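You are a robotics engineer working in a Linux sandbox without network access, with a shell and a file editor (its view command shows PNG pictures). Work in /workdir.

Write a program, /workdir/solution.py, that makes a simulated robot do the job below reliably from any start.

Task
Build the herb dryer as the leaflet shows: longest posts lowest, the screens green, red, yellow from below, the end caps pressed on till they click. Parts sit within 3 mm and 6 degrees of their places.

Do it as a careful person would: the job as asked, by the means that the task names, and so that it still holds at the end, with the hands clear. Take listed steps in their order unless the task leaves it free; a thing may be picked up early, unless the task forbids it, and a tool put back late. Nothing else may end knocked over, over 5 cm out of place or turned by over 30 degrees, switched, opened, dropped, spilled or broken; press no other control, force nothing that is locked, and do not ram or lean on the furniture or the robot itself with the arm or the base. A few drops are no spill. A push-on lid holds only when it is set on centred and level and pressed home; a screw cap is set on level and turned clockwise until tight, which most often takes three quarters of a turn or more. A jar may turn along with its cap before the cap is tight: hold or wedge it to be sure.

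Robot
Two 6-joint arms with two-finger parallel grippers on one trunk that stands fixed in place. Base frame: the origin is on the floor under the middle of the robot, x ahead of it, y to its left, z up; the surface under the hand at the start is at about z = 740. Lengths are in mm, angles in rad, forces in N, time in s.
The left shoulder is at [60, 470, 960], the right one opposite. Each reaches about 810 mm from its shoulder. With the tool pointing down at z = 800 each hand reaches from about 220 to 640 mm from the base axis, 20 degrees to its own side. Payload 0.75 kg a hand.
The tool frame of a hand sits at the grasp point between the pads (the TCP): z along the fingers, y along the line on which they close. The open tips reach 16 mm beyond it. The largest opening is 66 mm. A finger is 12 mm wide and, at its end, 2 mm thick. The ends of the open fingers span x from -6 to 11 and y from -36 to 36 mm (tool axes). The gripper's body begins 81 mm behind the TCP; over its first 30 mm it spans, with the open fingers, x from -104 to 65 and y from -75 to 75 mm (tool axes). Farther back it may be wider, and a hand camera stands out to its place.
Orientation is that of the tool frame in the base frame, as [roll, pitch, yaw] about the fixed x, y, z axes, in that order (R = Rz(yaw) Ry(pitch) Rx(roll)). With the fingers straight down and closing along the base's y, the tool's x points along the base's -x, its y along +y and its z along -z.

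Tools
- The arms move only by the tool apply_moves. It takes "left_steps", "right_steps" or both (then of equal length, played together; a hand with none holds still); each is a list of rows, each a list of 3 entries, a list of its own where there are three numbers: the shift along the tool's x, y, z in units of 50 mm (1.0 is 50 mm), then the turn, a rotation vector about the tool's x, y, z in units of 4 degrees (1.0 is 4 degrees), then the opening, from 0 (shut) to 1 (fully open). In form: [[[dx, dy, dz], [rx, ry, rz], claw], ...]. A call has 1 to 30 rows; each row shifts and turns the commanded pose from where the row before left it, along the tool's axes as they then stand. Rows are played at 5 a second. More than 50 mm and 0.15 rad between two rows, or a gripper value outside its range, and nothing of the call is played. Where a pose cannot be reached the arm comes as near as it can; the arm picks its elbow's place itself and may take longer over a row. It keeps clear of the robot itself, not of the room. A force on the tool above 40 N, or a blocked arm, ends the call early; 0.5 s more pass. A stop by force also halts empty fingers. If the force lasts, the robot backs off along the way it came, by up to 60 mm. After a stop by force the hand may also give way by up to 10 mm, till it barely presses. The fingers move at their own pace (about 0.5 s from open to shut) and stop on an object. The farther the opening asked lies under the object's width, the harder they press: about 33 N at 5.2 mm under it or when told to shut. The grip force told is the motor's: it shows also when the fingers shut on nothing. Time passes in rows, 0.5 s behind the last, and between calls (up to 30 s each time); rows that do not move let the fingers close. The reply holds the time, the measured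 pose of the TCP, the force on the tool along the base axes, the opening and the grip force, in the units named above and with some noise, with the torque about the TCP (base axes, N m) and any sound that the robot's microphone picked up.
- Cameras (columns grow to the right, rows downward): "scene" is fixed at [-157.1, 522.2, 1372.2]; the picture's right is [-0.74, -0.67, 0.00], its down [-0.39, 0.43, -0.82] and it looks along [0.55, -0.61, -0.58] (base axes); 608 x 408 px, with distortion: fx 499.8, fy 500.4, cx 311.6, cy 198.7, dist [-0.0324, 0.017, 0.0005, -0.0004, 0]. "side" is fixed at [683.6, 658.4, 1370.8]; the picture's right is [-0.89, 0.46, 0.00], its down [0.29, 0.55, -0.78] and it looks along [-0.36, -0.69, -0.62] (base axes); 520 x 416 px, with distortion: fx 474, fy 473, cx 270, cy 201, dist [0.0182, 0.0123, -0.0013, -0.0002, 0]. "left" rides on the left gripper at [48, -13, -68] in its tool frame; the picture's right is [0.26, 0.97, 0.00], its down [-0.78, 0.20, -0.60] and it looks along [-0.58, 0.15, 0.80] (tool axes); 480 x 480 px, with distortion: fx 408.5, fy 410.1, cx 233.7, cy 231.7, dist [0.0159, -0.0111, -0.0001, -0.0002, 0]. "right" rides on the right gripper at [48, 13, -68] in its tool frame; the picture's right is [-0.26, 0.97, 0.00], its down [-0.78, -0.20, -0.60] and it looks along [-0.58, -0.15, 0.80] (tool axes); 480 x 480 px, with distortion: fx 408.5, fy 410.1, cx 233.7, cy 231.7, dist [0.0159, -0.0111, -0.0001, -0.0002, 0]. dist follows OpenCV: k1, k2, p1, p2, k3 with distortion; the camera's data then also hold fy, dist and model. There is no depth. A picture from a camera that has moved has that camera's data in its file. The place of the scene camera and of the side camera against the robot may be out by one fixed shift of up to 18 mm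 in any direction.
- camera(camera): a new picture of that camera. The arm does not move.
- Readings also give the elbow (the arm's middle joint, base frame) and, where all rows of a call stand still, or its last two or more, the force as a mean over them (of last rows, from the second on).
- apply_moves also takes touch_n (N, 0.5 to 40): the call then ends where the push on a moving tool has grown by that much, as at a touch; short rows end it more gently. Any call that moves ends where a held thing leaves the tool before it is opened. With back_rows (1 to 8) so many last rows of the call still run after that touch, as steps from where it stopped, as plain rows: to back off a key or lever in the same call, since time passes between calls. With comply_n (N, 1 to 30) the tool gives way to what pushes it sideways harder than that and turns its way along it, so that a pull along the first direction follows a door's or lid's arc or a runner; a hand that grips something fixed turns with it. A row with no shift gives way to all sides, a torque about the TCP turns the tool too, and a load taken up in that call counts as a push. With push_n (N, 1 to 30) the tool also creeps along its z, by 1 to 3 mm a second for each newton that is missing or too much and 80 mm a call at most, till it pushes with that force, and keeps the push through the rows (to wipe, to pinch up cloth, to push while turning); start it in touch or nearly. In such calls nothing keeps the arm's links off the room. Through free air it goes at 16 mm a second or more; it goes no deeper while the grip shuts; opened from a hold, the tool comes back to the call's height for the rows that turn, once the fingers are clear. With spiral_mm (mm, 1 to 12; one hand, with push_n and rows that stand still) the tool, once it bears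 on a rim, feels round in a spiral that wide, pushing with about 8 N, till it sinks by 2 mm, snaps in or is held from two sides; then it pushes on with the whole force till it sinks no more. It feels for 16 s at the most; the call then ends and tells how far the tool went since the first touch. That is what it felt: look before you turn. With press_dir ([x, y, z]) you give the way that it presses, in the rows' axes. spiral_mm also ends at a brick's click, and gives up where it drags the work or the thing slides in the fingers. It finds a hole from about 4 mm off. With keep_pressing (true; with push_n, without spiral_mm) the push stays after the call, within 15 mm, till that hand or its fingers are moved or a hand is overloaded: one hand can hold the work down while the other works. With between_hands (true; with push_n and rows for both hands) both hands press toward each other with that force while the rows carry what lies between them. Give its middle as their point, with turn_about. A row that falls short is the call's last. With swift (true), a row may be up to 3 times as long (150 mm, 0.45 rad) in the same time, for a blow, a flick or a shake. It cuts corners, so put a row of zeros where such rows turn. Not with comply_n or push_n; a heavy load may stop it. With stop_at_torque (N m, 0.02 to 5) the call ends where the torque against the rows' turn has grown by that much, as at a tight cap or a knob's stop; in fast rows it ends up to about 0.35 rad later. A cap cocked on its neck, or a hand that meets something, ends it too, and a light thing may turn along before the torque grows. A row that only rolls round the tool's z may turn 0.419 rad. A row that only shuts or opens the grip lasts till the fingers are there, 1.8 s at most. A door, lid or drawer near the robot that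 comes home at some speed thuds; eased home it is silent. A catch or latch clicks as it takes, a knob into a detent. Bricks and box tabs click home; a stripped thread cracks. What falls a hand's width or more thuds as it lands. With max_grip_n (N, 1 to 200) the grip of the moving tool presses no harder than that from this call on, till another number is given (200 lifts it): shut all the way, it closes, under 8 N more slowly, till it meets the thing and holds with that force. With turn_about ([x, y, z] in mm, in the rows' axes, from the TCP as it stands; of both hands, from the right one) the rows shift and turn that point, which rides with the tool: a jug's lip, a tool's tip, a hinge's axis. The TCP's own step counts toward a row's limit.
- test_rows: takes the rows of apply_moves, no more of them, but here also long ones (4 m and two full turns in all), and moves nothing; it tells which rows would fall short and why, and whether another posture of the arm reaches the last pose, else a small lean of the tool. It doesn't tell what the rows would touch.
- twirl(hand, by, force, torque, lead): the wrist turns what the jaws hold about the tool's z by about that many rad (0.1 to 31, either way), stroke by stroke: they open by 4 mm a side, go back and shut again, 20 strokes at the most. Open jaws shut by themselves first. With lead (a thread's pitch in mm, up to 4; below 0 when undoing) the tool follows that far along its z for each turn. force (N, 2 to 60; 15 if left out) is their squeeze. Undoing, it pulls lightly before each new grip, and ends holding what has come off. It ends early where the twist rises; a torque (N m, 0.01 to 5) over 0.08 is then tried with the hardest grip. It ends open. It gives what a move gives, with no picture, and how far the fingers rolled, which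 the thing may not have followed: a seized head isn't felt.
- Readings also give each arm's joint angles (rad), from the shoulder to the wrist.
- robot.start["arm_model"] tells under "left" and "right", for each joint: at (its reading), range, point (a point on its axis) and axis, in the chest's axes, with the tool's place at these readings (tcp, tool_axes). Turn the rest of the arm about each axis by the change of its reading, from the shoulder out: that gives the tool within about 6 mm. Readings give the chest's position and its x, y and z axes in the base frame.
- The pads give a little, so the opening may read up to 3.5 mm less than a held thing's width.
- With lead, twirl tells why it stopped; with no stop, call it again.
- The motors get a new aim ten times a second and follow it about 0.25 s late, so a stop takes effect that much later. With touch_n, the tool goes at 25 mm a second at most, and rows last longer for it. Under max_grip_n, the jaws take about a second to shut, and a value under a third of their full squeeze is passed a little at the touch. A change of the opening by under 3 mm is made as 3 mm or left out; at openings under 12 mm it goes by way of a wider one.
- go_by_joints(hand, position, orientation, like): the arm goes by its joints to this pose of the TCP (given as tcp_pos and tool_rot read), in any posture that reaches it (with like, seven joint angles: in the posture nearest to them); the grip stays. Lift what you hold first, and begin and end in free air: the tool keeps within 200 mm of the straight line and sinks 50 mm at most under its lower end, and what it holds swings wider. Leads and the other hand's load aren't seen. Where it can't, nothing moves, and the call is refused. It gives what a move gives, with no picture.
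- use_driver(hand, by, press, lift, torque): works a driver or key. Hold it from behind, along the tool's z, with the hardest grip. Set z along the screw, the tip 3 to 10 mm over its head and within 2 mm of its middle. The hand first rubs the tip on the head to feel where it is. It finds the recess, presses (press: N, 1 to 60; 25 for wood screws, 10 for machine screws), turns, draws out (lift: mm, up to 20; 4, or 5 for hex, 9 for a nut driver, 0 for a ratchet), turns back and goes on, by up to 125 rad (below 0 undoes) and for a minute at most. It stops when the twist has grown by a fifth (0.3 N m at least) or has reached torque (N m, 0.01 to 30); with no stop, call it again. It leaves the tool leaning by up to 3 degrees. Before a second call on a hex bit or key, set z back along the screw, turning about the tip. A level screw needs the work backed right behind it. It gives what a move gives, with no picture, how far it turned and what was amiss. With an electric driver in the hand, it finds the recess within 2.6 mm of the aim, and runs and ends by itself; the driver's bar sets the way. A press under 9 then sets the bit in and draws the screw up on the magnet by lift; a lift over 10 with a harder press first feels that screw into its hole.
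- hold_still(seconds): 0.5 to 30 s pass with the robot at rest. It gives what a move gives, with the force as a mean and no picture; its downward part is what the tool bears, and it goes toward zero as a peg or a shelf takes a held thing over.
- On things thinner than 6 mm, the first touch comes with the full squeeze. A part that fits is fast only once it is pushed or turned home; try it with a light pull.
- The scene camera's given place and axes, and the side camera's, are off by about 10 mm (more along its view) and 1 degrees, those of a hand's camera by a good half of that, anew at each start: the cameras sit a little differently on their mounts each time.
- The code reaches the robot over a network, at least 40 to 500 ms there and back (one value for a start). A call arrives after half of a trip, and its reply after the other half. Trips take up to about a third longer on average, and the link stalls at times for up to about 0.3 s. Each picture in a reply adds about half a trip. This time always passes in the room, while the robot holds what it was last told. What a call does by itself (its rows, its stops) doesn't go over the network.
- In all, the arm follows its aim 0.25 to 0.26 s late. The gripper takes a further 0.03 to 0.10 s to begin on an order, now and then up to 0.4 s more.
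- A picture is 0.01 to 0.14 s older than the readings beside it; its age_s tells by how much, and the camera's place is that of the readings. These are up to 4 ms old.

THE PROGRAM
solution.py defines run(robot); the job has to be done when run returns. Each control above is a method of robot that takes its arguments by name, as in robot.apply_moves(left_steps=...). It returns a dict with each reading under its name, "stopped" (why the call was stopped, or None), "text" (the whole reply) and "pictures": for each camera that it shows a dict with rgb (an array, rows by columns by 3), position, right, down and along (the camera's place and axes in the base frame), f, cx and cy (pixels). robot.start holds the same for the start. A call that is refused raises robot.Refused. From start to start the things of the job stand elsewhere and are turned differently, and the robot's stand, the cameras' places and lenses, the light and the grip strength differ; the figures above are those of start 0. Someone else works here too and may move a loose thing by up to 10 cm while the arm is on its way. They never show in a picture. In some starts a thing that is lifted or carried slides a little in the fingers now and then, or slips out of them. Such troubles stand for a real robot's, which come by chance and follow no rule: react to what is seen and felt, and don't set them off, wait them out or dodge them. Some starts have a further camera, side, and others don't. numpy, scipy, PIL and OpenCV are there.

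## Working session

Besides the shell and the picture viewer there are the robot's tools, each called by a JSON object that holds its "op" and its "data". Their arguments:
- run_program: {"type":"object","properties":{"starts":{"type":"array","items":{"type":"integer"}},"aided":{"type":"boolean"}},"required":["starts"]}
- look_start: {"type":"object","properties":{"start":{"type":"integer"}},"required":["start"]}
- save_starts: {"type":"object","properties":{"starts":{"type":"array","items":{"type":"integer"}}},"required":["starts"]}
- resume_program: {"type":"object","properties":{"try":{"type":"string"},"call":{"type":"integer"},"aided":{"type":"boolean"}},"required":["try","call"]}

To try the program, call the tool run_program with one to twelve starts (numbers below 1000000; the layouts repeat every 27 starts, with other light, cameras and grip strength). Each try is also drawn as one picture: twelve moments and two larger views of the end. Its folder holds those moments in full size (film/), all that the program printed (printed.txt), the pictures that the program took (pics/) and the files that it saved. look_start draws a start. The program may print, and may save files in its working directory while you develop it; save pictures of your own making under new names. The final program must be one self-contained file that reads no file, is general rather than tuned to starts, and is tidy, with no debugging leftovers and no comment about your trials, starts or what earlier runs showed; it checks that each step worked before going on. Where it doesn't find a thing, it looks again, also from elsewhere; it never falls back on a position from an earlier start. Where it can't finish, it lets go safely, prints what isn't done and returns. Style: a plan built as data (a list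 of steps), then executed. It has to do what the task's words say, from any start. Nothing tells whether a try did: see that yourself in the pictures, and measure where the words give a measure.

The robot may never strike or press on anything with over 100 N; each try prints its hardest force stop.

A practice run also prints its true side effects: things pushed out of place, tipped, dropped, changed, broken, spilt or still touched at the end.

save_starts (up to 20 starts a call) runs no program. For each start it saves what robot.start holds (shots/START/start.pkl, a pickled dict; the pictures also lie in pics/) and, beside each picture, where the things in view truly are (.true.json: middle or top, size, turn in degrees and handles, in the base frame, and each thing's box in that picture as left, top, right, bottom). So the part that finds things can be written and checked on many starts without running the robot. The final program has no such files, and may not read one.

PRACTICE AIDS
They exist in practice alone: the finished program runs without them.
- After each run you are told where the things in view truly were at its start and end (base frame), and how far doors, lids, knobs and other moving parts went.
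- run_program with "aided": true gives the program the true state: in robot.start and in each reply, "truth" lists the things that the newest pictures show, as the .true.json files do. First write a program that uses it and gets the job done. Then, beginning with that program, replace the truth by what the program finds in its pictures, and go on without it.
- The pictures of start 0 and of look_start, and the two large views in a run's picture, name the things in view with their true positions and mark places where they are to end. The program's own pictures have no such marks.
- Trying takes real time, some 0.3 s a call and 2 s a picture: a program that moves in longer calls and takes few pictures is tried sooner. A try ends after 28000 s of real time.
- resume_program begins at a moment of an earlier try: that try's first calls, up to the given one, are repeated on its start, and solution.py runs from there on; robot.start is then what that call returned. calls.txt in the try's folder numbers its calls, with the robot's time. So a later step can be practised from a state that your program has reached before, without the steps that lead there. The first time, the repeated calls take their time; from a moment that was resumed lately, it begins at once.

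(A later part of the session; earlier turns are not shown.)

```bash
cd /workdir && cat mod/d_vision.py mod/d_xcalib.py mod/e_plan.py
```

```text
# ---------------------------------------------------------------- pictures

Fit = namedtuple("Fit", "pose share seen information")
GAMMA = 2.2
SCATTER = np.vstack([np.zeros(6), np.random.default_rng(0).normal(size=(1000, 6))])


class View:
    """A picture without its distortion, with the camera's pose and the pixels that no finger hides."""

    def __init__(self, picture):
        self.focal = np.array([picture["f"], picture.get("fy", picture["f"])])
        self.centre = np.array([picture["cx"], picture["cy"]])
        self.size = np.array(picture["rgb"].shape[1::-1])
        K = np.array([[self.focal[0], 0, self.centre[0]], [0, self.focal[1], self.centre[1]], [0, 0, 1]])
        lens = np.array(picture.get("dist", np.zeros(5)), float)
        grid = cv2.initUndistortRectifyMap(K, lens, None, K, tuple(self.size.tolist()), cv2.CV_32FC1)
        light = cv2.remap((picture["rgb"].astype(np.float32) / 255) ** GAMMA, *grid, cv2.INTER_CUBIC,
                          borderMode=cv2.BORDER_REPLICATE)
        self.light = np.maximum(cv2.GaussianBlur(light, (0, 0), 0.7), 0)
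        self.image = 255 * self.light ** (1 / GAMMA)
        u, _, vt = np.linalg.svd(np.c_[picture["right"], picture["down"], picture["along"]])
        self.pose = frame(u @ vt, picture["position"])
        self.free = np.ones(light.shape[:2], bool)
        self.fields = {}

    def pixels(self, points):
        """Where points in the camera's axes show."""
        return points[..., :2] / np.maximum(points[..., 2:], 1) * self.focal + self.centre

    def at(self, layer, pixels):
        index = np.clip(np.round(pixels), 0, self.size - 1).astype(int)
        return layer[index[..., 1], index[..., 0]]

    def project(self, points):
        """Where points in the base frame show."""
        return self.pixels(apply(inv(self.pose), points))

    def shows(self, pixels):
        return ((pixels > 3) & (pixels < self.size - 4)).all(-1) & self.at(self.free, pixels)

    def sample(self, pixels):
        flat = pixels.astype(np.float32).reshape(len(pixels), -1, 2)
        found = cv2.remap(self.light, flat, None, cv2.INTER_LINEAR, borderMode=cv2.BORDER_REPLICATE)
        return found.reshape(pixels.shape[:-1] + (3,))

    def field(self, blur):
        """Edge strength (0 to 1) with twice the edge's direction as its phase, spread over `blur` pixels."""
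        if not self.fields:
            smooth = cv2.GaussianBlur(self.image, (0, 0), 0.8)
            gx, gy = (cv2.Sobel(smooth, cv2.CV_32F, dx, 1 - dx) / 8 for dx in (1, 0))
            square = ((gy - 1j * gx) ** 2).sum(2)
            strength = np.sqrt(np.abs(square))
            grain = np.percentile(strength[self.free], 30)
            around = cv2.GaussianBlur(np.minimum(strength, 4 + grain), (0, 0), 4)
            sharp = np.maximum(strength - 0.6 * around - grain, 0)
            self.fields[0] = (square / (strength ** 2 + 1e-6) * sharp / (sharp + 1.5) * self.free).astype(np.complex64)
        if blur not in self.fields:
            pairs = self.fields[0][..., None].view(np.float32)
            self.fields[blur] = cv2.GaussianBlur(pairs, (0, 0), blur).view(np.complex64)[..., 0] * np.hypot(1, blur / 2, dtype=np.float32)
        return self.fields[blur]

    def edges(self, pixels, normals, reach):
        """Offset along each normal to the likeliest edge, and that edge's contrast."""
        steps = np.arange(-reach - 2, reach + 2.01, 0.5)
        across = pixels[:, None] + steps[:, None] * normals[:, None]
        along = normals[:, None, ::-1] * [-1, 1]
        profile = sum(self.sample(across + k * along) for k in (-1, 0, 1)) / 3
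        slope, steps = distance(profile[:, 3:], profile[:, :-3]) / 1.5, (steps[3:] + steps[:-3]) / 2
        peaks = (slope[:, 1:-1] >= slope[:, :-2]) & (slope[:, 1:-1] > slope[:, 2:])
        level = (profile[:, 4:-1] + profile[:, 1:-4]).mean(2) / 2 + 0.004
        contrast = peaks * slope[:, 1:-1] * 255 / GAMMA * level ** (1 / GAMMA - 1)
        merit = np.sqrt(contrast) * np.exp(-0.5 * (steps[1:-1] / (0.8 * reach + 0.5)) ** 2)
        rows, best = np.arange(len(pixels)), merit.argmax(1) + 1
        before, peak, after = (slope[rows, best + k] for k in (-1, 0, 1))
        finer = np.clip(0.5 * (before - after) / np.minimum(before - 2 * peak + after, -1e-9), -0.5, 0.5)
        return steps[best] + 0.5 * finer, contrast[rows, best - 1]

    def match(self, T, outline, blur):
        """For many poses in the camera's axes: the outline's summed edge response and its length in view."""
        field, (width, height) = self.field(blur), self.size
        K = np.array([[self.focal[0], 0, self.centre[0]], [0, self.focal[1], self.centre[1]], [0, 0, 1]])
        points = np.c_[outline.points, np.ones(len(outline.points))].T.astype(np.float32)
        tangents = outline.tangents.T.astype(np.float32)
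        sums, lengths, chunk = np.zeros(len(T)), np.zeros(len(T)), 40000 // points.shape[1] + 1
        for i in range(0, len(T), chunk):
            P = (K @ T[i:i + chunk, :3]).astype(np.float32).transpose(1, 0, 2).reshape(-1, 4)
            x, y, z = (P @ points).reshape(3, -1, points.shape[1])
            dx, dy, dz = (P[:, :3] @ tangents).reshape(3, -1, points.shape[1])
            z = np.maximum(z, 1)
            u, v = x / z, y / z
            way = ((dx - u * dz) + 1j * (dy - v * dz)) / np.float32(self.focal[0])
            inside = (u > 2) & (u < width - 3) & (v > 2) & (v < height - 3)
            index = np.where(inside, (v + 0.5).astype(np.int32) * width + (u + 0.5).astype(np.int32), 0)
            length = np.abs(way) * (inside & self.free.take(index))
            response = (field.take(index) * np.conj(way * way)).real / (np.abs(way) ** 2 + 1e-6)
            sums[i:i + chunk], lengths[i:i + chunk] = (response * length).sum(1), length.sum(1)
        return sums, lengths

    def align(self, outline_from, T, spread, reaches, start=None):
        """Fits a model's pose in the camera's axes to the edges; it is expected within `spread` of T."""
        prior, expected, T = np.diag(np.asarray(spread, float) ** -2), T, T if start is None else start
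        for reach in reaches:
            points, tangents = outline_from(inv(T)[:3, 3])
            seen = apply(T, points)
            pixels = self.pixels(seen)
            way = (self.pixels(seen + 0.01 * tangents @ T[:3, :3].T) - pixels) * 100
            keep = self.shows(pixels) & (seen[:, 2] > 25)
            if keep.sum() < 6:
                return Fit(T, 0.0, 0.0, 0 * prior)
            points, seen, pixels, way = points[keep], seen[keep], pixels[keep], way[keep]
            length = distance(way) * seen[:, 2] / self.focal[0]
            normals = unit(way[:, ::-1] * [1, -1])
            offsets, contrast = self.edges(pixels, normals, reach)
            scaled = normals * self.focal / seen[:, 2:]
            gradient = np.c_[scaled, -(scaled * seen[:, :2]).sum(1) / seen[:, 2]] @ T[:3, :3]
            J, strayed = np.c_[np.cross(points, gradient), gradient], between(expected, T)
            trust, misses = 2 * np.minimum(length, 1) * np.minimum(contrast / 5, 1) ** 2, offsets
            for _ in range(5):
                weights = trust / (1 + (misses / (0.2 * reach + 0.1)) ** 2)
                information = J.T @ (weights[:, None] * J)
                change = np.linalg.solve(information + prior, J.T @ (weights * offsets) - prior @ strayed)
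                misses = offsets - J @ change
            T = T @ nudge(change)
        self.last = pixels, misses, contrast, points
        hits = (np.abs(misses) < 1) * np.minimum(contrast / 3, 1)
        return Fit(T, (hits * length).sum() / length.sum(), length.sum(), information)


def merits(sights, changes, blur, enough=None):
    """How well a model matches for each change of its pose; a sight is a view, an outline and a pose in the camera's axes."""
    sums, lengths = sum(np.array(view.match(T @ changes, outline, blur)) for view, outline, T in sights)
    return sums / (lengths + (enough or 0.3 * lengths.max() + 1e-6))


def climb(sights, spread, blurs):
    """Searches in ever tighter clouds for the change of a model's pose that matches the edges best."""
    middle, shape = np.zeros(6), np.eye(6)
    for blur in blurs:
        tries = middle + SCATTER @ shape.T
        elite = tries[np.argsort(0.002 * (tries ** 2).sum(1) - merits(sights, nudge(tries * spread), blur))[:25]]
        middle = elite[0]
        shape = np.linalg.cholesky(0.7 * np.cov(elite.T) + 0.05 * shape @ shape.T)
    return nudge(middle * spread)


def finger_outline(width):
    """The fingers' straight edges, in the tool's axes."""
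    parts = []
    for side in (1, -1):
        outer, back, near, far, root = np.array([(8.6, 1.9, 16.06), (13.45, 12.5, -8), (8.6, -0.14, 16.06),
                                                 (-1.25, -0.14, 16.06), (-21.6, 5.6, -40)]) * [1, side, 1]
        lines = joined([edge(outer, back, 1.2), edge(near, far, 1.2), edge(far, root, 1.8)])
        parts.append(carried(frame(p=(0, side * width / 2, 0)), lines))
    return joined(parts)


def mask_fingers(view, mount, width):
    """Marks the pixels that the fingers hide."""
    corners = np.array([(8.6, 1.9, 16), (8.6, -0.1, 16), (-1.3, -0.1, 16), (-1.3, 2, 16), (-33, 9, -70),
                        (13.5, 12.5, -8), (18, 3.5, -20), (17, 20, -22)])
    knuckle = np.array([(18, 4, -22), (17, 19, -22), (24, 4.5, -29), (24, 19, -29), (29, 6, -42), (29, 22, -42),
                        (24, 7, -58), (-33, 9, -70), (-33, 40, -70)])
    mask = np.zeros(view.free.shape, np.uint8)
    for side, part in product((1, -1), (corners, knuckle)):
        pixels = view.pixels(apply(inv(mount), (part + [0, width / 2, 0]) * [1, side, 1]))
        cv2.fillConvexPoly(mask, cv2.convexHull(np.round(pixels).astype(np.int32)), 1)
    view.free = cv2.dilate(mask, np.ones((9, 9))) == 0


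# ---------------------------------------------------------------- the hand cameras

Sighting = namedtuple("Sighting", "q pose root")
CALIBRATION_SPREAD = np.array([0.06, 0.008, 0.008, 0.04, 0.04, 0.04, 40, 40, 15, 0.006, 0.006, 0.006, 6, 6, 6])


def grid(*ranges):
    """All combinations of the values from -limit to limit, for each (limit, step)."""
    axes = [np.arange(-int(limit / step), int(limit / step) + 1) * step for limit, step in ranges]
    return np.stack(np.meshgrid(*axes, indexing="ij"), -1).reshape(-1, len(axes))


def about(pivot, outline_from):
    """The same model with `pivot` as its origin."""
    return lambda eye: carried(inv(pivot), outline_from(apply(pivot, eye)))


def best_match(view, T, outline, blur):
    return T[np.argmax(merits([(view, outline, np.eye(4))], T, blur))]


def sighting(q, pose, information, noise):
    loosened = np.linalg.solve(np.eye(6) + information * np.repeat(noise, 3) ** 2, information)
    values, vectors = np.linalg.eigh((loosened + loosened.T) / 2)
    return Sighting(q, pose, np.sqrt(np.maximum(values, 0))[:, None] * vectors.T)


class Eye:
    """A hand camera. From its sightings of the fingers and the plate it calibrates itself and its arm."""

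    def __init__(self, arm):
        self.arm = arm
        self.blank = View(arm.robot.start["pictures"][arm.hand])
        self.told_mount = self.mount = inv(arm.pose()) @ self.blank.pose
        mask_fingers(self.blank, self.mount, FULL_OPENING)
        self.of_fingers, self.of_plate, self.greys = [], [], []
        self.errors = np.zeros(15)

    def look(self):
        arm = self.arm
        arm.order("hold_still", seconds=0.7)
        view = View(arm.robot.camera(camera=arm.hand)["pictures"][arm.hand])
        view.q, view.width, view.grey = arm.q, arm.width, np.median(self.greys or [np.ones(3)], axis=0)
        self.place(view)
        return view

    def place(self, view):
        view.pose = self.arm.pose(view.q) @ self.mount
        mask_fingers(view, self.mount, view.width)

    def would_show(self, camera, points, solids):
        """Which points a picture from this pose of the camera would show."""
        return self.blank.shows(self.blank.pixels(apply(inv(camera), points))) & ~hidden(camera[:3, 3], points, solids)

    def sight_fingers(self, view):
        """Finds the camera's place on the gripper from the edges of the open fingers."""
        view.free, view.fields = np.ones_like(view.free), {}
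        outline = carried(inv(self.mount), finger_outline(view.width))
        start = np.eye(4)
        if not self.of_fingers:
            start = best_match(view, frame(p=grid((15, 0.8), (15, 0.8), (14, 2))), thinned(outline, 50), 3)
        fit = view.align(lambda eye: outline, np.eye(4), [0.008] * 3 + [8] * 3, (8, 6, 4, 3, 2, 2), start)
        if fit.share > 0.6:
            self.of_fingers.append(sighting(None, self.mount @ inv(fit.pose), fit.information, (0.001, 0.15)))
            self.calibrate()
        view.fields = {}
        self.place(view)

    def sight_plate(self, view, plate):
        """Finds the camera's pose from the plate; true if it showed well."""
        model = about(inv(plate) @ view.pose, PLATE.outline)
        if not self.of_plate:
            found = find_plate(view)
            if found is None:
                return False
            start = found @ inv(plate) @ view.pose
        else:
            outline = thinned(model(np.zeros(3)), 120)
            start = best_match(view, frame(rot(grid((0.09, 0.006), (0.09, 0.006), (0.06, 0.02)))), outline, 2.5)
            middle = frame(p=(inv(view.pose) @ plate)[:3, 3])
            sight = view, carried(inv(middle), outline), start @ middle
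            start = start @ middle @ climb([sight], [0.02, 0.02, 0.015, 2, 2, 6], (2.5, 2.5, 1.5, 1.5)) @ inv(middle)
        fit = view.align(model, start, [0.08] * 3 + [30] * 3, (5, 4, 3, 2, 2))
        if fit.share < 0.65 or fit.seen < 100:
            return False
        self.of_plate.append(sighting(view.q, view.pose @ inv(fit.pose), fit.information, (0.0007, 0.2)))
        self.calibrate()
        self.place(view)
        pixels = view.project(apply(plate, np.c_[grid((40, 20), (60, 20)), np.zeros(35)]))
        self.greys += list(view.at(view.image, pixels)[view.shows(pixels)])
        return True

    def misses(self, errors):
        mount, misses = self.told_mount @ nudge(errors[9:]), [errors / CALIBRATION_SPREAD]
        misses += [s.root @ between(mount, s.pose) for s in self.of_fingers]
        if self.of_plate:
            q, poses, roots = (np.array(column) for column in zip(*self.of_plate))
            cameras = shifted(forward(self.arm.hand, q + errors[:6]), errors[6:9]) @ mount
            misses.append((roots @ between(cameras, poses)[..., None]).ravel())
        return np.concatenate(misses)

    def drop_outliers(self):
        """Forgets the sightings of the plate that disagree with the rest."""
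        while self.of_plate:
            misses = distance(self.misses(self.errors)[-6 * len(self.of_plate):].reshape(-1, 6))
            LOG_('cal', self.arm.hand, len(self.of_fingers), misses, np.degrees(self.errors[:6]), self.errors[6:9])
            if misses.max() < 12:
                return
            del self.of_plate[misses.argmax()]
            self.calibrate()

    def calibrate(self):
        for loss in ("linear", "soft_l1"):
            self.errors = least_squares(self.misses, self.errors, x_scale=CALIBRATION_SPREAD, loss=loss, f_scale=2).x
        self.arm.offsets, self.arm.base = self.errors[:6], self.errors[6:9]
        self.mount = self.told_mount @ nudge(self.errors[9:])


def find_plate(view):
    """The plate's pose in the camera's axes, or None."""
    spots = grid((260, 6), (420, 6)) + [520, 0]
    spots = np.vstack([np.c_[spots, np.full(len(spots), PLATE_TOP + z)] for z in (-30, 0, 30)])
    brightness = view.image.mean(2)
    plain = cv2.blur(np.abs(view.field(0)), (9, 9)) < 0.12
    grey = plain & (np.ptp(view.image, axis=2) < 0.25 * brightness) & (brightness < 1.2 * np.median(brightness[view.free]))
    middle = np.c_[grid((36, 18), (36, 18)), np.zeros(25)]
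    pixels = view.pixels(apply(inv(view.pose), spots[:, None] + middle))
    shown = view.shows(pixels)
    spots = spots[(shown.sum(1) > 18) & ((shown & view.at(grey, pixels)).sum(1) > 0.8 * shown.sum(1))]
    outline, found = joined(rectangle(*PLATE.half, 0, 22)), []
    for yaw in np.radians(np.arange(-90, 90, 6) if len(spots) else []):
        T = inv(view.pose) @ frame(turn(2, yaw), spots)
        sums, lengths = view.match(T, outline, 4)
        merits = sums / (lengths + 8)
        for _ in range(3):
            best = merits.argmax()
            found.append((merits[best], T[best]))
            merits[distance(spots[:, :2], spots[best, :2]) < 60] = -1
    found.sort(key=lambda candidate: -candidate[0])
    near = [T @ climb([(view, thinned(PLATE.outline(inv(T)[:3, 3]), 120), T)], [0.05, 0.05, 0.04, 8, 8, 12],
                      (4, 4, 2.5, 2.5, 1.5, 1.5)) for _, T in found[:5]]
    fits = [view.align(PLATE.outline, T, [0.08] * 3 + [30] * 3, (5, 4, 3, 2, 2)) for T in near]
    fits = [fit for fit in fits if fit.share > 0.74 and fit.seen > 130]
    if not fits:
        return None
    T = max(fits, key=lambda fit: fit.share).pose
    return T if (view.pose @ T)[0, 0] > 0 else T @ frame(turn(2, np.pi))


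# ---------------------------------------------------------------- planning grasps and ways

FAR = 25.0      # gaps wider than this count as free


def least_gaps(T, spheres, solids, floor=TABLE):
    """For each pose, how near its balls (shared, or a set for each pose) come to the solids."""
    centres = (T[:, None, :3, :3] @ spheres[..., :3, None])[..., 0] + T[:, None, :3, 3]
    radii = np.broadcast_to(spheres[..., 3], centres.shape[:2]).ravel()
    centres = centres.reshape(-1, 3)
    gaps = np.minimum(centres[:, 2] - radii - floor, FAR)
    if solids:
        low = np.flatnonzero(centres[:, 2] - radii < max(top_of(solid) for solid in solids) + FAR)
        x, y, z = centres[low].T
        reach = radii[low] + FAR
        least, most = centres[low].min(0, initial=1e4) - 70, centres[low].max(0, initial=-1e4) + 70
        for solid in solids:
            middle, extent = solid.pose[:3, 3], np.abs(solid.pose[:3, :3]) @ solid.half
            if (middle + extent < least).any() or (middle - extent > most).any():
                continue
            near = low[(np.abs(x - middle[0]) < extent[0] + reach) & (np.abs(y - middle[1]) < extent[1] + reach)
                       & (z < middle[2] + extent[2] + reach)]
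            gaps[near] = np.minimum(gaps[near], gap_to(solid, centres[near]) - radii[near])
    return gaps.reshape(len(T), spheres.shape[-2])


def opened(hand, opening):
    spheres, opens = GRIPPER[hand]
    return spheres + np.asarray(opening)[..., None, None] * opens[:, None] * [0, 1, 0, 0]


GRIPPER = {hand: gripper_balls(hand) for hand in SIDE}
ALLOWANCE = np.clip((16 - GRIPPER["left"][0][:, 2]) / 6, 0.8, 6)      # the least gap that each ball must keep


def crowding(gaps):
    """The cost of coming near things; infinite at a touch."""
    least = gaps.min(-1)
    return np.where(least > 0, 12 / (2.5 + np.abs(least)), np.inf)


def posture_cost(q):
    margin = joint_margin(q)
    q = np.nan_to_num(q)
    cost = (0.06 / (0.02 + np.abs(margin)) + 0.25 / (0.05 + np.abs(q[..., 4])) + 0.35 / np.maximum(q[..., 2] - 0.2, 0.01)
            + 0.5 * np.abs(q[..., 3]) + 0.15 * np.abs(q[..., 5]))
    return np.where(margin > 0.02, cost, np.inf)


def way_in(T):
    """The direction from which the open fingers come down on a part."""
    return unit(UP - T[..., :3, 1] * T[..., 2:3, 1])


def stations(arm, kind, pose, grasps, solids):
    """For each grasp of a part at this pose: the cost, and the joint angles of the best posture."""
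    spins = np.radians(np.arange(0, 360, 10 if abs(pose[2, 2]) > 0.5 else 5) if kind.round else [0])
    T = (pose @ frame(turn(2, spins)))[None] @ grasps.pose[:, None]
    grasp, spin = np.nonzero((T[..., 2, 2] < -0.2) & (np.abs(T[..., 2, 1]) < 0.55))
    T = T[grasp, spin]
    q = np.stack([arm.solve(T, bend) for bend in (1, -1)], 1)
    raised = np.stack([arm.solve(shifted(T, 40 * UP), bend) for bend in (1, -1)], 1)
    cost = (posture_cost(q) + posture_cost(raised)) / 2 + 5 * T[:, 2:3, 1] ** 2
    cost[np.nan_to_num(np.abs(raised - q).max(-1)) > 0.5] = np.inf
    solids = solids + moved_solids(pose, kind.solids)
    for height in (0, 8, 18, 35):
        left = np.flatnonzero(np.isfinite(cost).any(1))
        for some in (left[first:first + 400] for first in range(0, len(left), 400)):
            at = shifted(T[some], height * way_in(T[some]))
            gaps = least_gaps(at, opened(arm.hand, grasps.opening[grasp[some]]), solids) - ALLOWANCE
            cost[some] += crowding(gaps)[:, None] * (0.2 if height else 1)
    costs, postures = np.full((len(grasps.cost), len(spins), 2), np.inf), np.zeros((len(grasps.cost), len(spins), 2, 6))
    costs[grasp, spin], postures[grasp, spin] = cost, np.nan_to_num(q)
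    best = np.arange(len(costs)), costs.reshape(len(costs), -1).argmin(1)
    return costs.reshape(len(costs), -1)[best], postures.reshape(len(costs), -1, 6)[best]


def forearm_gaps(arm, q, solids):
    """For each posture, how near the forearm comes to the solids."""
    elbow, wrist, _ = links(arm.hand, q + arm.offsets)
    centres = wrist[:, None] + np.linspace(0.15, 1, 6)[:, None] * (elbow - wrist)[:, None] + arm.base
    spheres = np.concatenate([centres, np.full(centres.shape[:2] + (1,), 38.0)], -1)
    return least_gaps(frame(p=np.zeros((len(q), 3))), spheres, solids).min(1)
```

```bash
cd /workdir && cat mod/f_site.py
```

```text
# ---------------------------------------------------------------- what stands where

BLURS = (4, 2.5, 2.5, 1.5, 1.5)


def unblocked(model, pose, blockers):
    """The model at this pose, less what the blockers hide."""
    blockers = moved_solids(inv(pose), blockers)

    def outline(eye):
        whole = model(eye)
        return chosen(whole, ~hidden(eye, whole.points, blockers))
    return outline


def sights_of(views, model, pose, count):
    """For each view that shows some of the model: the view, its outline there, and its pose in the camera's axes."""
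    sights = []
    for view in views:
        T = inv(view.pose) @ pose
        outline = model(inv(T)[:3, 3])
        outline = chosen(outline, distance(view.pixels(apply(T, outline.points)), view.centre) < 0.7 * view.size[0])
        if view.shows(view.pixels(apply(T, outline.points))).sum() >= 6:
            sights.append((view, thinned(outline, count), T))
    return sights


def locate(view, model, pose, spread, blockers=(), blurs=BLURS):
    """Fits a model that is expected within `spread` of `pose` to a picture."""
    model = unblocked(model, pose, blockers)
    sights = sights_of([view], model, pose, 140)
    if not sights:
        return Fit(pose, 0.0, 0.0, None)
    T = inv(view.pose) @ pose
    fit = view.align(model, T, spread, (4, 3, 2, 2), T @ climb(sights, spread, blurs))
    return fit._replace(pose=view.pose @ fit.pose)


def locate_in(views, model, pose, spread, blockers=(), blurs=BLURS):
    """Fits a model to several pictures, whose cameras may each be a little off."""
    sights = sights_of(views, unblocked(model, pose, blockers), pose, 60)
    if not sights:
        return Fit(pose, 0.0, 0.0, None)
    pose = pose @ climb(sights, spread, blurs)
    fits = [locate(view, model, pose, [0.005, 0.005, 0.005, 1.2, 1.2, 1.2], blockers, ()) for view, _, _ in sights]
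    seen, shares = np.array([(fit.seen, fit.share) for fit in fits]).T
    change = (seen * shares) @ between(pose, np.array([fit.pose for fit in fits])) / (seen @ shares + 20)
    return Fit(pose @ nudge(change), seen @ shares / (seen.sum() + 10), seen.sum(), None)


class Part:
    def __init__(self, kind, pose):
        self.kind, self.pose, self.clicked = kind, pose, False

    @property
    def solids(self):
        return moved_solids(self.pose, self.kind.solids)

    @property
    def middle(self):
        return apply(self.pose, self.kind.height / 2 * UP)

    @property
    def upright(self):
        return self.pose[2, 2] > 0.95

    def find(self, fitter, pictures, spread, blockers):
        """Fits the part with `locate` or `locate_in`; `spread` is about and along the base axes."""
        pivot = inv(self.pose) @ frame(p=self.middle)
        fit = fitter(pictures, about(pivot, self.kind.outline), self.pose @ pivot, spread, blockers)
        return fit._replace(pose=fit.pose @ inv(pivot))

    def overlaps(self, other):
        points = apply(self.pose, self.kind.balls[:, :3])
        return any((gap_to(solid, points) - self.kind.balls[:, 3]).min() < -5 for solid in other.solids)


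def assembly(parts, origin):
    """The outline of several parts as one model about `origin`."""
    def outline(eye):
        poses = [inv(origin) @ part.pose for part in parts]
        whole = joined([carried(T, part.kind.outline(apply(inv(T), eye))) for part, T in zip(parts, poses)])
        solids = [solid for part, T in zip(parts, poses) for solid in moved_solids(T, part.kind.solids)]
        return chosen(whole, ~hidden(eye, whole.points, solids))
    return outline


def solids_of(parts, *without):
    return [solid for part in parts if part not in without for solid in part.solids]


def floor_under(points, solids):
    """The points, set down on the highest solid under each."""
    z = np.full(len(points), TABLE)
    for solid in solids:
        near = np.flatnonzero(distance(points[:, :2], solid.pose[:2, 3]) < distance(solid.half))
        over = near[gap_to(solid, np.c_[points[near, :2], np.full(len(near), solid.pose[2, 3])]) < 0]
        z[over] = np.maximum(z[over], top_of(solid))
    return np.c_[points[:, :2], z]


def tinted(views, colour, points):
    """Which points have about this colour in the pictures that show them."""
    votes, counts = np.zeros((2, len(points)))
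    for view in views:
        pixels = view.project(points)
        ratio = np.log((view.at(view.image, pixels) + 4) / (view.grey * colour + 4))
        shade, shown = ratio.mean(1), view.shows(pixels)
        votes += shown & (np.hypot(distance(ratio - shade[:, None]) / 0.33, shade / 0.6) < 1)
        counts += shown
    return votes > 0.39 * counts


def candidates(views, kind, spots, fallen, count):
    """The parts of this kind, resting at some of the spots, that match the pictures best."""
    rests, found = kind.rests(fallen), []
    coloured = {height: spots[tinted(views, kind.colour, spots + height * UP)] for height in {height for _, height in rests}}
    for R, height in rests:
        anchors = coloured[height] + height * UP
        cells = np.floor(anchors / (70 if kind.round else 250)) @ [1, 100, 10000]
        for cell in np.unique(cells):
            here = anchors[cells == cell]
            pose = frame(R, here.mean(0) - R @ kind.anchor)
            sights = sights_of(views, kind.outline, pose, 36)
            if sights:
                changes = frame(p=(here - here.mean(0)) @ R)
                merit = merits(sights, changes, 2.5, 20)
                found += [(merit[i], pose @ changes[i]) for i in np.argsort(-merit)[:40]]
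    parts = []
    for _, pose in sorted(found, key=lambda entry: -entry[0]):
        if all(distance(Part(kind, pose).middle, part.middle) > 12 for part in parts):
            parts.append(Part(kind, pose))
            if len(parts) == count:
                break
    return parts


def search_round(views, model, pose):
    """Fits a level model that may lie far from `pose`."""
    changes = grid((0.5, 0.025), (130, 4), (130, 4))
    changes = frame(turn(2, changes[:, 0]), np.c_[changes[:, 1:], np.zeros(len(changes))])
    pose = pose @ changes[merits(sights_of(views, model, pose, 30), changes, 4).argmax()]
    return locate_in(views, model, pose, [1e-4, 1e-4, 0.012, 3, 3, 0.1])


class Site:
    """The mat, the dryer as far as it is built, the loose parts, and the room that the arms keep out of."""

    def __init__(self):
        self.mat, self.room, self.dryer, self.loose, self.racks, self.unsure = None, None, [], [], [], True
        self.keep_out = [box((560, -900, 0), (1500, 900, 950))]

    def solids(self, *without):
        blanket = [box((150, -900, 0), (1500, 900, 850))] if self.unsure else []
        return blanket + self.keep_out + solids_of(filter(None, [self.mat] + self.dryer + self.loose), *without)

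    def blockers(self, *without):
        return solids_of(self.dryer + self.loose, *without)

    def bearing(self):
        """The parts that make up the dryer's top, on which the next part is set."""
        top = max(i for i, part in enumerate(self.dryer) if part.kind is PLATE or not part.kind.round)
        return self.dryer[top:]

    def missing(self, kind):
        return kind.count - sum(part.kind is kind for part in self.dryer + self.loose)

    def find_mat(self, views):
        """Finds the mat, and keeps the arms away from whatever stands round it."""
        fit = search_round(views, MAT_SLAB.outline, shifted(self.dryer[0].pose, (MAT - PLATE_TOP) * UP))
        LOG_('mat', fit.share, between(self.dryer[0].pose, fit.pose))
        if fit.share < 0.5:
            raise Trouble("the mat does not show")
        self.mat, (a, b) = Part(MAT_SLAB, fit.pose), MAT_SLAB.half
        round_it = [box((a + 68, -900, -12), (900, 900, 200))]
        for side in (1, -1):
            round_it += [box((a + 25, side * b, -12), (900, side * 900, 130)), box((-a, side * (b + 45), -12), (a, side * 900, 25))]
        self.keep_out = moved_solids(fit.pose, round_it)

    def check_dryer(self, views):
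        """Finds the dryer again; returns those of its top parts that are not in their places, and forgets them."""
        plate = self.dryer[0].pose
        model = assembly(self.dryer, plate)
        fit = locate_in(views, model, plate, [1e-4, 1e-4, 0.01, 2, 2, 0.1])
        LOG_('dryer', fit.share, between(plate, fit.pose))
        if fit.share < 0.6:
            fit = max(fit, search_round(views, model, plate), key=lambda fit: fit.share)
            LOG_('dryer', fit.share, between(plate, fit.pose))
        if fit.share < 0.4:
            raise Trouble("the dryer does not show")
        if distance(between(plate, fit.pose) * [0, 0, 100, 1, 1, 0]) > 2:
            for part in self.dryer:
                part.pose = fit.pose @ inv(plate) @ part.pose
        top = self.bearing()[1:] or self.dryer[1:][-1:]
        astray = [part for part in top if not part.clicked and not self.in_place(part, locate_in, views)]
        self.dryer = [part for part in self.dryer if part not in astray]
        return astray

    def check_loose(self, views):
        """Finds the loose parts again; returns those that no longer show where they were, and forgets them."""
        gone = []
        for part in self.loose:
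            fit = part.find(locate_in, views, [0.01, 0.01, 0.04, 2, 2, 0.5], self.blockers(part))
            if fit.share > 0.62:
                part.pose = fit.pose
            else:
                LOG_('  gone', part.kind.name, fit.share, fit.seen, part.middle)
                gone.append(part)
        self.loose = [part for part in self.loose if part not in gone]
        return gone

    def in_place(self, part, fitter, pictures, blockers=()):
        fit = part.find(fitter, pictures, [0.02, 0.02, 0.02, 1.5, 1.5, 1.5], self.blockers(part) + list(blockers))
        off = motion(part.pose, fit.pose)
        LOG_('  end', fit.share, fit.seen, off * [57, 57, 57, 1, 1, 1])
        return fit.share > 0.6 and distance(off[3:]) < 3.5 and distance(off[:3]) < 0.07

    def find_parts(self, views, kinds, suspects=()):
        """Adds to the loose parts those that are missing and show in the pictures; upright ones first."""
        points = apply(self.mat.pose, np.c_[grid((290, 3), (510, 3)), np.zeros(193 * 341)])
        for fallen, least in ((False, 0.7), (True, 0.57)):
            blockers, fits = self.blockers(), []
            spots = floor_under(points, self.mat.solids + blockers)
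            for kind in filter(self.missing, kinds):
                parts = candidates(views, kind, spots, fallen, 2 * self.missing(kind) + 4 * fallen + 1)
                for part in parts + [part for part in suspects if fallen and part.kind is kind]:
                    for tilt, sink, doubt in [(0.002 if kind.round else 0.01, 0.5, 0), (0.12, 4, 0.05)][:1 + fallen]:
                        fit = part.find(locate_in, views, [tilt, tilt, 0.06, 3, 3, sink], blockers)
                        fits.append((fit.share - doubt, Part(kind, fit.pose), fit.seen))
            for share, part, seen in sorted(fits, key=lambda entry: -entry[0]):
                take = share > least and self.missing(part.kind) and not any(map(part.overlaps, self.dryer + self.loose))
                LOG_('  +' if take else '  -', part.kind.name, share, seen, part.middle, part.pose[:3, 2], 'over' * any(map(part.overlaps, self.dryer + self.loose)))
                if take:
                    self.loose.append(part)

    def find_room(self, views):
        """Notes how far the bare mat reaches round each of its points, and where frames lay at first."""
        self.racks = self.racks or [part.pose for part in self.loose if not part.kind.round]
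        points = apply(self.mat.pose, np.c_[grid(*zip(MAT_SLAB.half, (2, 2))), np.zeros(171 * 401)])
        plain, counts = np.zeros((2, len(points)))
        for view in views:
            pixels = view.project(points)
            plain += view.shows(pixels) & (view.at(cv2.blur(np.abs(view.field(0)), (3, 3)), pixels) < 0.25)
            counts += view.shows(pixels)
        bare = (plain > 0.6 * counts) & (floor_under(points, self.blockers())[:, 2] < MAT)
        self.room = 2 * cv2.distanceTransform(np.pad(bare.reshape(171, 401), 1).astype(np.uint8), cv2.DIST_L2, 5)[1:-1, 1:-1]

    def room_at(self, points):
        index = np.round((apply(inv(self.mat.pose), points)[..., :2] + MAT_SLAB.half) / 2).astype(int)
        index = np.clip(index, 0, np.array(self.room.shape) - 1)
        return self.room[index[..., 0], index[..., 1]]

    def free_poses(self, part):
        """Poses in which a part could be set down, with a cost for how tight it is there."""
        kind, found = part.kind, []
        if not kind.round:
            poses = [rack for rack in self.racks if least_gaps(rack[None], kind.balls, self.blockers(part)).min() > 2]
            return [(0, pose) for pose in poses] + [(2, part.pose)]
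        points = apply(self.mat.pose, np.c_[grid(*zip(MAT_SLAB.half, (5, 5))), np.zeros(69 * 161)])
        axis, needed = np.outer([0, kind.seat / 2, kind.seat - 9, kind.height], UP), np.array([12, 17, 21, 7])
        for R, height in kind.rests(True)[:31:2]:
            poses = frame(R, points + height * UP - R @ kind.anchor)
            spare = (self.room_at(apply(poses, axis)) - needed).min(1)
            poses, spare = poses[spare > 0], spare[spare > 0]
            spare = np.minimum(spare, least_gaps(poses, kind.balls, self.blockers(part)).min(1) - 10)
            while spare.max(initial=0) > 0:
                best = spare.argmax()
                found.append((15 / (2 + spare[best]), poses[best]))
                spare[distance(poses[:, :3, 3], poses[best, :3, 3]) < 45] = 0
        return sorted(found, key=lambda entry: entry[0])
```

```bash
cd /workdir && cat mod/g_hand.py mod/h_choose.py
```

```text
# ---------------------------------------------------------------- one hand at work

ROUND_WEIGHTS = np.array([25, 25, 4, 1, 1, 0.5])       # how much an error of turn and of place counts
FRAME_WEIGHTS = np.array([50, 50, 80, 1, 1, 0.5])
PROBES = np.array([(0, 0, 0)] * 3 + [(1.2 * np.cos(a), 1.2 * np.sin(a), 0) for a in 2.5 * np.arange(7)])
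WIDE = 22.0     # the gap that an arm keeps while it swings


class Hand(Arm):
    """An arm with its camera and the part that it holds."""

    def __init__(self, robot, hand, site):
        super().__init__(robot, hand)
        self.eye = Eye(self)
        self.site, self.part, self.held, self.grasp, self.pinched = site, None, None, None, None

    def body(self, margin=0):
        """The arm as solids; the gripper's come last."""
        elbow, wrist, _ = links(self.hand, self.q)
        limbs = [box(p - 42, p + 42) for p in np.linspace(elbow, wrist, 5) + self.base]
        gap = self.width / 2
        gripper = [box((-110, -75, -200), (65, 75, -70)), box((-32, -gap - 24, -70), (30, gap + 24, -18)),
                   box((-16, -gap - 13, -18), (19, gap + 13, 16))]
        return [solid._replace(half=solid.half + margin) for solid in limbs + moved_solids(self.pose(), gripper)]

    def gaps(self, path, solids):
        """For each posture, how near the arm and its load come to the solids."""
        spheres = opened(self.hand, self.opening)
        if self.part:
            spheres = np.vstack([spheres, np.c_[apply(self.held, self.part.kind.balls[:, :3]), self.part.kind.balls[:, 3]]])
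        return np.minimum(least_gaps(self.pose(path), spheres, solids).min(1), forearm_gaps(self, path, solids))

    def exits(self, q, solids):
        """Joint paths from posture q into free air: straight up, and then with the arm drawn in."""
        rising, found = [q], []
        while len(rising) < 9:
            higher = self.solve_near(shifted(self.pose(rising[-1]), 25 * UP), rising[-1])
            if joint_margin(higher) < 0.01 or np.abs(higher - rising[-1]).max() > 0.3:
                break
            rising.append(higher)
        for count in range(1, len(rising) + 1):
            drawn_in = rising[count - 1] + np.arange(1, 13)[:, None] * [0, -0.08, 0.04, 0, 0, 0]
            path = np.vstack([rising[:count], drawn_in[joint_margin(drawn_in) > 0.01]])
            gaps = self.gaps(path, solids)
            fine = np.minimum.accumulate(gaps) > min(gaps[0], 8) - 1
            found += [path[:end] for end in range(count, len(path) + 1, 3) if fine[end - 1] and gaps[end - 1] > WIDE]
        return sorted(found, key=len)[:12] + found[-3:]

    def route(self, start, goal, solids):
        """The shortest way out, across and in that keeps well clear of the solids, or None."""
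        for out, back in sorted(product(self.exits(start, solids), self.exits(goal, solids)), key=lambda pair: sum(map(len, pair))):
            count = int(np.abs(back[-1] - out[-1]).max() / 0.04) + 2
            if self.gaps(np.linspace(out[-1], back[-1], count), solids).min() > WIDE:
                return out, back[::-1]
        return None

    def travel(self, *goals):
        """Goes to the first of these postures to which there is a free way."""
        solids = self.site.solids() + self.other.body()
        way = next(filter(None, (self.route(self.q, goal, solids) for goal in goals)), None)
        if not way:
            raise NoWay("the %s arm has no free way" % self.hand)
        up, down = way
        if len(up) > 1:
            self.follow(up[1:])
        self.swing(down[0])
        if len(down) > 1:
            self.follow(down[1:])

    def park(self):
        q = inverse(self.hand, frame(turn(2, -0.3 * SIDE[self.hand]) @ turn(1, np.pi), [330, 420 * SIDE[self.hand], 1070]))
        if distance(self.q, q) > 0.2:
            self.travel(q)

    def vantages(self, target, ranges, keep_out=()):
        """Postures in free air from which the camera looks at the target."""
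        heading = np.arctan2(*(target - SHOULDER[self.hand])[1::-1])
        away, tilt, yaw, roll = np.array(list(product(ranges, np.arange(-0.2, 1, 0.22), (-0.9, -0.45, 0, 0.45, 0.9),
                                                      (-1.2, -0.6, 0, 0.6, 1.2)))).T
        R = turn(2, heading + yaw) @ turn(1, np.pi - tilt) @ turn(2, roll)
        sight = apply(self.eye.mount, away[:, None] * unit([0, -0.12, 1]))
        q = self.solve(frame(R, target - (R @ sight[..., None])[..., 0]), 1)
        q = q[(joint_margin(q) > 0.1) & (np.abs(q[:, 3]) < 1.5) & (q[:, 4] > 0.2)]
        return q[self.gaps(q, self.site.solids() + self.other.body() + list(keep_out)) >= FAR]

    def watch(self, goal):
        """Goes to where the camera has the best view of the other hand's load and of what it is set on."""
        keep_out = [box(goal[:3, 3] - [95, 120, 60], goal[:3, 3] + [95, 120, 70])] + self.other.body(25)
        options = self.vantages(goal[:3, 3] + 15 * UP, (210, 260, 320), keep_out)
        points = np.vstack([apply(goal, CORNERS + z * UP) for z in (-20, 5, 25, 60)])
        costs = []
        for q in options:
            camera = self.pose(q) @ self.eye.mount
            away = camera[:3, 3] - goal[:3, 3]
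            costs.append(distance(away) / 80 + 8 * abs(unit(away)[2] - 0.62) + 0.3 * posture_cost(q)
                         - 0.4 * self.eye.would_show(camera, points, self.other.body()[-2:]).sum())
        self.grip(FULL_OPENING)
        self.travel(*options[np.argsort(costs)[:4]])

    def settle(self, held, goal, weights, within):
        """Trims the arm's place until the pose that rides on the tool is near enough to its goal."""
        for _ in range(3):
            if distance(weights * motion(self.pose() @ held, goal)) < within:
                return
            self.trim(held, goal, weights)

    def pick(self, part, grasp, q):
        """Looks closely at a part, grips it and lifts it."""
        T = self.pose(q)
        self.travel(self.solve_near(shifted(T, 45 * way_in(T)), q))
        self.grip(grasp.opening + 10)
        fit = part.find(locate, self.eye.look(), [0.012, 0.012, 0.04, 3, 3, 0.7], self.site.blockers(part))
        LOG_('pick', fit.share, fit.seen, fit.pose[:3, 3] - part.pose[:3, 3])
        if fit.share < 0.6:
            raise Trouble("the %s is not where it was seen" % part.kind.name)
        part.pose, T = fit.pose, fit.pose @ inv(part.pose) @ T
        self.opening = grasp.opening
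        self.go(shifted(T, 14 * way_in(T)), 12)
        self.go(shifted(T, 2 * way_in(T)), 6)
        self.settle(np.eye(4), T, np.array([20, 20, 20, 1, 1, 0.7]), 1.5)
        LOG_('at', between(T, self.pose())[3:])
        self.grip(0, max_grip_n=part.kind.squeeze)
        self.order("hold_still", seconds=0.5)
        if not -4.5 < self.width - grasp.width < 2:
            self.let_go(grasp.opening)
            raise Trouble("the fingers missed the %s" % part.kind.name)
        self.part, self.held, self.grasp = part, inv(self.pose()) @ part.pose, grasp
        self.site.loose.remove(part)
        self.pinched = (inv(self.pose()) @ T)[:3, 3] + [3.5, 0, 8]
        self.held[1, 3] -= self.pinched[1]
        self.pinched[1] = 0
        self.go(shifted(self.pose(), 35 * UP), 10)
        LOG_('width', self.width)
        if part.kind.round:
            self.held = inv(self.pose()) @ self.find_load(self.eye.look(), 1)

    def load(self):
        return self.pose() @ self.held

    def find_load(self, view, slack, blockers=()):
        """The pose of the held part in a picture; it may have slid in the fingers."""
        pivot = frame(p=self.pinched)
        model = about(inv(self.held) @ pivot, self.part.kind.outline)
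        spread = np.array([0.03, 0.08, 0.03, 2.5, 0.7, 2.5] if self.part.kind.round else [0.05, 0.08, 0.03, 3, 3, 3])
        fits = []
        for wider in (slack, 1.5, 3):
            fits.append(locate(view, model, self.pose() @ pivot, spread * wider, blockers, (6, 4, 4, 2.5, 2.5, 1.5, 1.5)))
            if fits[-1].share > 0.75:
                break
        fit = max(fits, key=lambda fit: fit.share)
        change = between(self.pose() @ pivot, fit.pose)
        LOG_('load', len(fits), fit.share, fit.seen, np.degrees(change[:3]), change[3:])
        if fit.share < 0.5:
            raise Trouble("the %s does not show in the hand" % self.part.kind.name)
        return fit.pose @ inv(pivot) @ self.held

    def find_goal(self, view, goal, blockers):
        """Where a goal on the dryer lies in a picture."""
        bearing = self.site.bearing()
        fit = locate(view, assembly(bearing, goal), goal, [0.005, 0.005, 0.01, 2, 2, 1.5],
                     blockers + self.site.blockers(*bearing))
        LOG_('goal', fit.share, fit.seen, fit.pose[:3, 3] - goal[:3, 3], np.degrees(between(goal, fit.pose)[:3]))
        if fit.share < 0.3 and fit.seen > 60:
            raise Trouble("the dryer is not where it was seen")
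        return fit.pose if fit.share > 0.5 else goal

    def sight(self, goal, slack=0.6):
        """Measures the load and its goal, a round part by this hand's camera and a frame by the other's."""
        kind = self.part.kind
        view, gripper = (self.eye.look(), []) if kind.round else (self.other.eye.look(), self.body()[-3:])
        seen = self.find_load(view, slack, gripper)
        there = self.find_goal(view, goal, gripper + moved_solids(seen, kind.solids))
        if kind.round:
            self.held = inv(self.pose()) @ seen
            return self.facing(frame(goal[:3, :3], there[:3, 3]))
        self.held = inv(self.pose()) @ goal @ inv(there) @ seen
        return goal

    def facing(self, goal):
        """The goal, turned about its axis as the held part is if that part is round."""
        if not self.part.kind.round:
            return goal
        R = goal[:3, :3].T @ self.load()[:3, :3]
        return goal @ frame(turn(2, np.arctan2(R[1, 0] - R[0, 1], R[0, 0] + R[1, 1])))

    def carry(self, pose, step=20.0, free=True):
        self.go(pose @ inv(self.held), step, free)

    def seat(self, place, pin, q):
        """Threads the held part onto pins of this length, trying round the aim until it goes down."""
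        kind = self.part.kind
        weights = ROUND_WEIGHTS if kind.round else FRAME_WEIGHTS
        self.travel(self.solve_near(shifted(self.pose(q), (pin + 35) * UP), q))
        if not kind.round:
            self.other.watch(place)
            self.sight(place, 1)
        for attempt, aside in enumerate(PROBES):
            if distance(between(self.facing(place) @ inv(self.held), self.pose(q))[:3]) > 0.35:
                raise Trouble("the %s has turned in the fingers" % kind.name)
            self.carry(shifted(self.facing(place), (pin + 10) * UP), 8)
            goal = shifted(self.sight(place), aside)
            off = lambda: motion(goal, self.load()) * [57, 57, 57, 1, 1, 1]
            self.carry(shifted(goal, (pin + 5) * UP))
            self.settle(self.held, shifted(goal, (pin + 3.5) * UP), weights, 1.3)
            LOG_('hover', attempt, off())
            for depth in (3, 7):
                self.trim(self.held, shifted(goal, (pin - depth) * UP), weights, free=False)
                LOG_('  down', off(), self.force)
            if self.load()[2, 3] - goal[2, 3] < pin - 4:
                self.carry(shifted(goal, -UP), 6, free=False)
                LOG_('  seat', off(), self.force)
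                goal = self.sight(place)
                LOG_('  seen', off())
                if self.load()[2, 3] - goal[2, 3] < pin - 5:
                    return
        raise Trouble("the %s does not go onto its pins" % kind.name)

    def set_down(self, pose, q):
        """Lowers the held part to a free spot and lets go of it."""
        self.travel(self.solve_near(shifted(self.pose(q), 40 * UP), q))
        if self.part.kind.round:
            self.held = inv(self.pose()) @ self.find_load(self.eye.look(), 0.6)
        pose = self.facing(pose)
        self.carry(shifted(pose, 12 * UP), 10)
        self.carry(shifted(pose, 2 * UP), 4, free=False)
        for _ in range(2):
            self.trim(self.held, shifted(pose, -0.5 * UP), np.array([30, 30, 30, 0.4, 0.4, 1]), free=False)
            LOG_('  set', motion(pose, self.load()) * [57, 57, 57, 1, 1, 1], self.force)
        self.leave(self.site.loose, shifted(pose, motion(pose, self.load())[3:] * [1, 1, 0]))

    def leave(self, parts, pose):
        """Lets go of the held part, which now belongs to `parts` and stands at this pose."""
        self.part.pose = pose
        parts.append(self.part)
        self.part = None
        self.let_go(self.grasp.opening)

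    def let_go(self, opening):
        self.grip(opening)
        self.rise()

    def rise(self):
        T = self.pose()
        self.go(shifted(T, 45 * way_in(T)), 10)

    def press(self, cap, q):
        """Presses a cap home with the shut fingertips."""
        T = self.pose(q)
        self.grip(0)
        self.travel(self.solve_near(shifted(T, 25 * UP), q))
        self.go(shifted(T, 5 * UP), 10)
        self.settle(np.eye(4), shifted(T, 2 * UP), np.array([10, 10, 4, 1, 1, 0.5]), 1.5)
        self.go(shifted(T, -5 * UP), 3, free=False)
        LOG_('touch', motion(T, self.pose())[3:], self.force)
        self.bear_down(np.arange(6, 35, 4), lambda: cap.clicked)
        self.go(shifted(self.pose(), 30 * UP), 10)


# ---------------------------------------------------------------- choosing hand, part and grasp

Move = namedtuple("Move", "cost hand part grasp pick place pose")
Reach = namedtuple("Reach", "cost q")
RELAY_COST = 25.0


def cheapest(moves):
    return min(moves, key=lambda move: move.cost, default=Move(np.inf, *[None] * 6))


def lies(kind, pose):
    return kind.round and pose[2, 2] < 0.95


def shortlist(options, count):
    """For each hand that has any, its best grasps with their costs."""
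    lists = []
    for hand, grasps, reach in options:
        best = np.argsort(reach.cost + grasps.cost)[:min(count, np.isfinite(reach.cost).sum())]
        lists += [(hand, chosen(grasps, best), chosen(reach, best))] if len(best) else []
    return lists


class Chooser:
    """Weighs the ways to bring a part somewhere; with `whim` above zero it also takes less obvious ones.
    `goals` holds for each kind the places on the dryer that are still empty, in their order."""

    def __init__(self, hands, site, goals, rng, whim):
        self.hands, self.site, self.goals, self.rng, self.whim = hands, site, goals, rng, whim

    def reach(self, hand, part, pose, grasps, solids=None):
        return Reach(*stations(hand, part.kind, pose, grasps, solids or self.site.solids(part)))

    def picks(self, part, solids=None):
        """For each hand, what its grasps of the part cost where the part is now."""
        grasps = part.kind.grasps(lies(part.kind, part.pose))
        return [(hand, grasps, self.reach(hand, part, part.pose, grasps, solids)) for hand in self.hands]

    def threading(self, kind, goal, lying):
        """For each hand, what it costs to set a part on the goal in each grasp."""
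        grasps, options = kind.grasps(lying), []
        usable = np.isfinite(grasps.threading)
        for hand in self.hands:
            cost, q = grasps.threading.astype(float), np.zeros((len(usable), 6))
            more, q[usable] = stations(hand, kind, goal, chosen(grasps, usable), self.site.solids())
            cost[usable] += more
            options.append((hand, grasps, Reach(cost, q)))
        return options

    def move(self, hand, part, grasps, picks, places, pose):
        cost = picks.cost + places.cost + grasps.cost + 0.3 * distance(picks.q, places.q) + self.whim * self.rng.random(len(picks.q))
        best = cost.argmin()
        return Move(cost[best], hand, part, chosen(grasps, best), picks.q[best], places.q[best], pose)

    def later_solids(self, part):
        """What will stand round a part when its turn has come."""
        plate, earlier = self.site.dryer[0].pose, list(self.goals)[:list(self.goals).index(part.kind)]
        tower = box((*-Frame.half, -1), (*Frame.half, self.goals[part.kind][0][2, 3] - PLATE_TOP))
        return self.site.solids(part, *(other for other in self.site.loose if other.kind in earlier)) + moved_solids(plate, [tower])

    def next_move(self, kind):
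        """The move toward the first goal that leaves the best parts for the other goals, or one that prepares for it."""
        parts = [part for part in self.site.loose if part.kind is kind]
        if not parts:
            raise Trouble("no %s is to be seen" % kind.name)
        picks, moves = [self.picks(part) for part in parts], []
        for goal in self.goals[kind][:len(parts)]:
            places = {lying: self.threading(kind, goal, lying) for lying in {lies(kind, part.pose) for part in parts}}
            moves.append([cheapest(self.move(hand, part, grasps, pick, place, goal) for (hand, grasps, pick), (_, _, place)
                                   in zip(options, places[lies(kind, part.pose)])) for part, options in zip(parts, picks)])
        costs = np.minimum([[move.cost for move in row] for row in moves], RELAY_COST)
        costs[0] = 1.1 * costs[0] + [100 * (not within_reach(options)) for options in picks]
        best = linear_sum_assignment(costs)[1][0]
        move = moves[0][best]
        if np.isinf(move.cost):
            move = self.relay(parts[best]) if within_reach(picks[best]) else self.make_way(parts[best])
        if np.isinf(move.cost):
            raise Trouble("no hand can bring the %s to its place" % kind.name)
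        return move

    def relay(self, part, away_from=None):
        """The move that sets a part down where it can be gripped anew and taken to its goal."""
        kind, goal, later = part.kind, self.goals[part.kind][0], self.later_solids(part)
        count = 12 if kind.round else 1000
        firsts = shortlist(self.picks(part), count)
        seconds = {lying: shortlist(self.threading(kind, goal, lying), count) for lying in {False, kind.round}}
        away_from, best, least = away_from or part, cheapest([]), np.inf
        for tight, pose in self.site.free_poses(part)[:400]:
            if distance(pose[:3, 3], away_from.pose[:3, 3]) < (40 if away_from is part else 130):
                continue
            first = cheapest(self.move(hand, part, grasps, pick, self.reach(hand, part, pose, grasps), pose)
                             for hand, grasps, pick in firsts)
            if tight + first.cost + 6 < least:
                second = cheapest(self.move(hand, part, grasps, self.reach(hand, part, pose, grasps, later), place, goal)
                                  for hand, grasps, place in seconds[lies(kind, pose)])
                total = tight + first.cost + min(second.cost, RELAY_COST + 10 * lies(kind, pose))
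                if total < least:
                    best, least, why = first, total, (tight, first.cost, second.cost)
        LOG_('relay', len(self.site.free_poses(part)), least < np.inf and np.array(why))
        return best

    def make_way(self, part):
        """The move that takes away a neighbour which keeps the hands from a part."""
        others = sorted((other for other in self.site.loose if other is not part), key=lambda other: distance(other.middle, part.middle))
        for group in [[other] for other in others[:4]] + [others[:2], others[:3]]:
            if within_reach(self.picks(part, self.site.solids(part, *group))):
                move = self.relay(group[0], part)
                if np.isfinite(move.cost):
                    return move
        return cheapest([])

    def fetch(self):
        """The move that brings in a part to which the growing dryer would bar the way, if there is one."""
        for part in self.site.loose:
            if part.kind.round and not within_reach(self.picks(part, self.later_solids(part))):
                move = self.relay(part)
                if np.isfinite(move.cost):
                    return move
        return None

    def put_down(self, hand):
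        """The move that sets the held part down again."""
        part, grasps = hand.part, grasp_table([hand.grasp._replace(pose=inv(hand.held))])
        move = cheapest(self.move(hand, part, grasps, Reach(tight + 3 * lies(part.kind, pose), hand.q[None]),
                                  self.reach(hand, part, pose, grasps), pose) for tight, pose in self.site.free_poses(part)[:400])
        if np.isinf(move.cost):
            raise Trouble("there is no room for the %s" % part.kind.name)
        return move

    def press(self, cap):
        """The hand and the posture that press a cap best."""
        grasps = CAP.presses()
        options = [(hand, self.reach(hand, cap, cap.pose, grasps)) for hand in self.hands]
        move = cheapest(self.move(hand, cap, grasps, reach, reach, cap.pose) for hand, reach in options)
        if np.isinf(move.cost):
            raise Trouble("no hand reaches the top of an end cap")
        return move


def within_reach(options):
    return any(np.isfinite(reach.cost).any() for _, _, reach in options)
```

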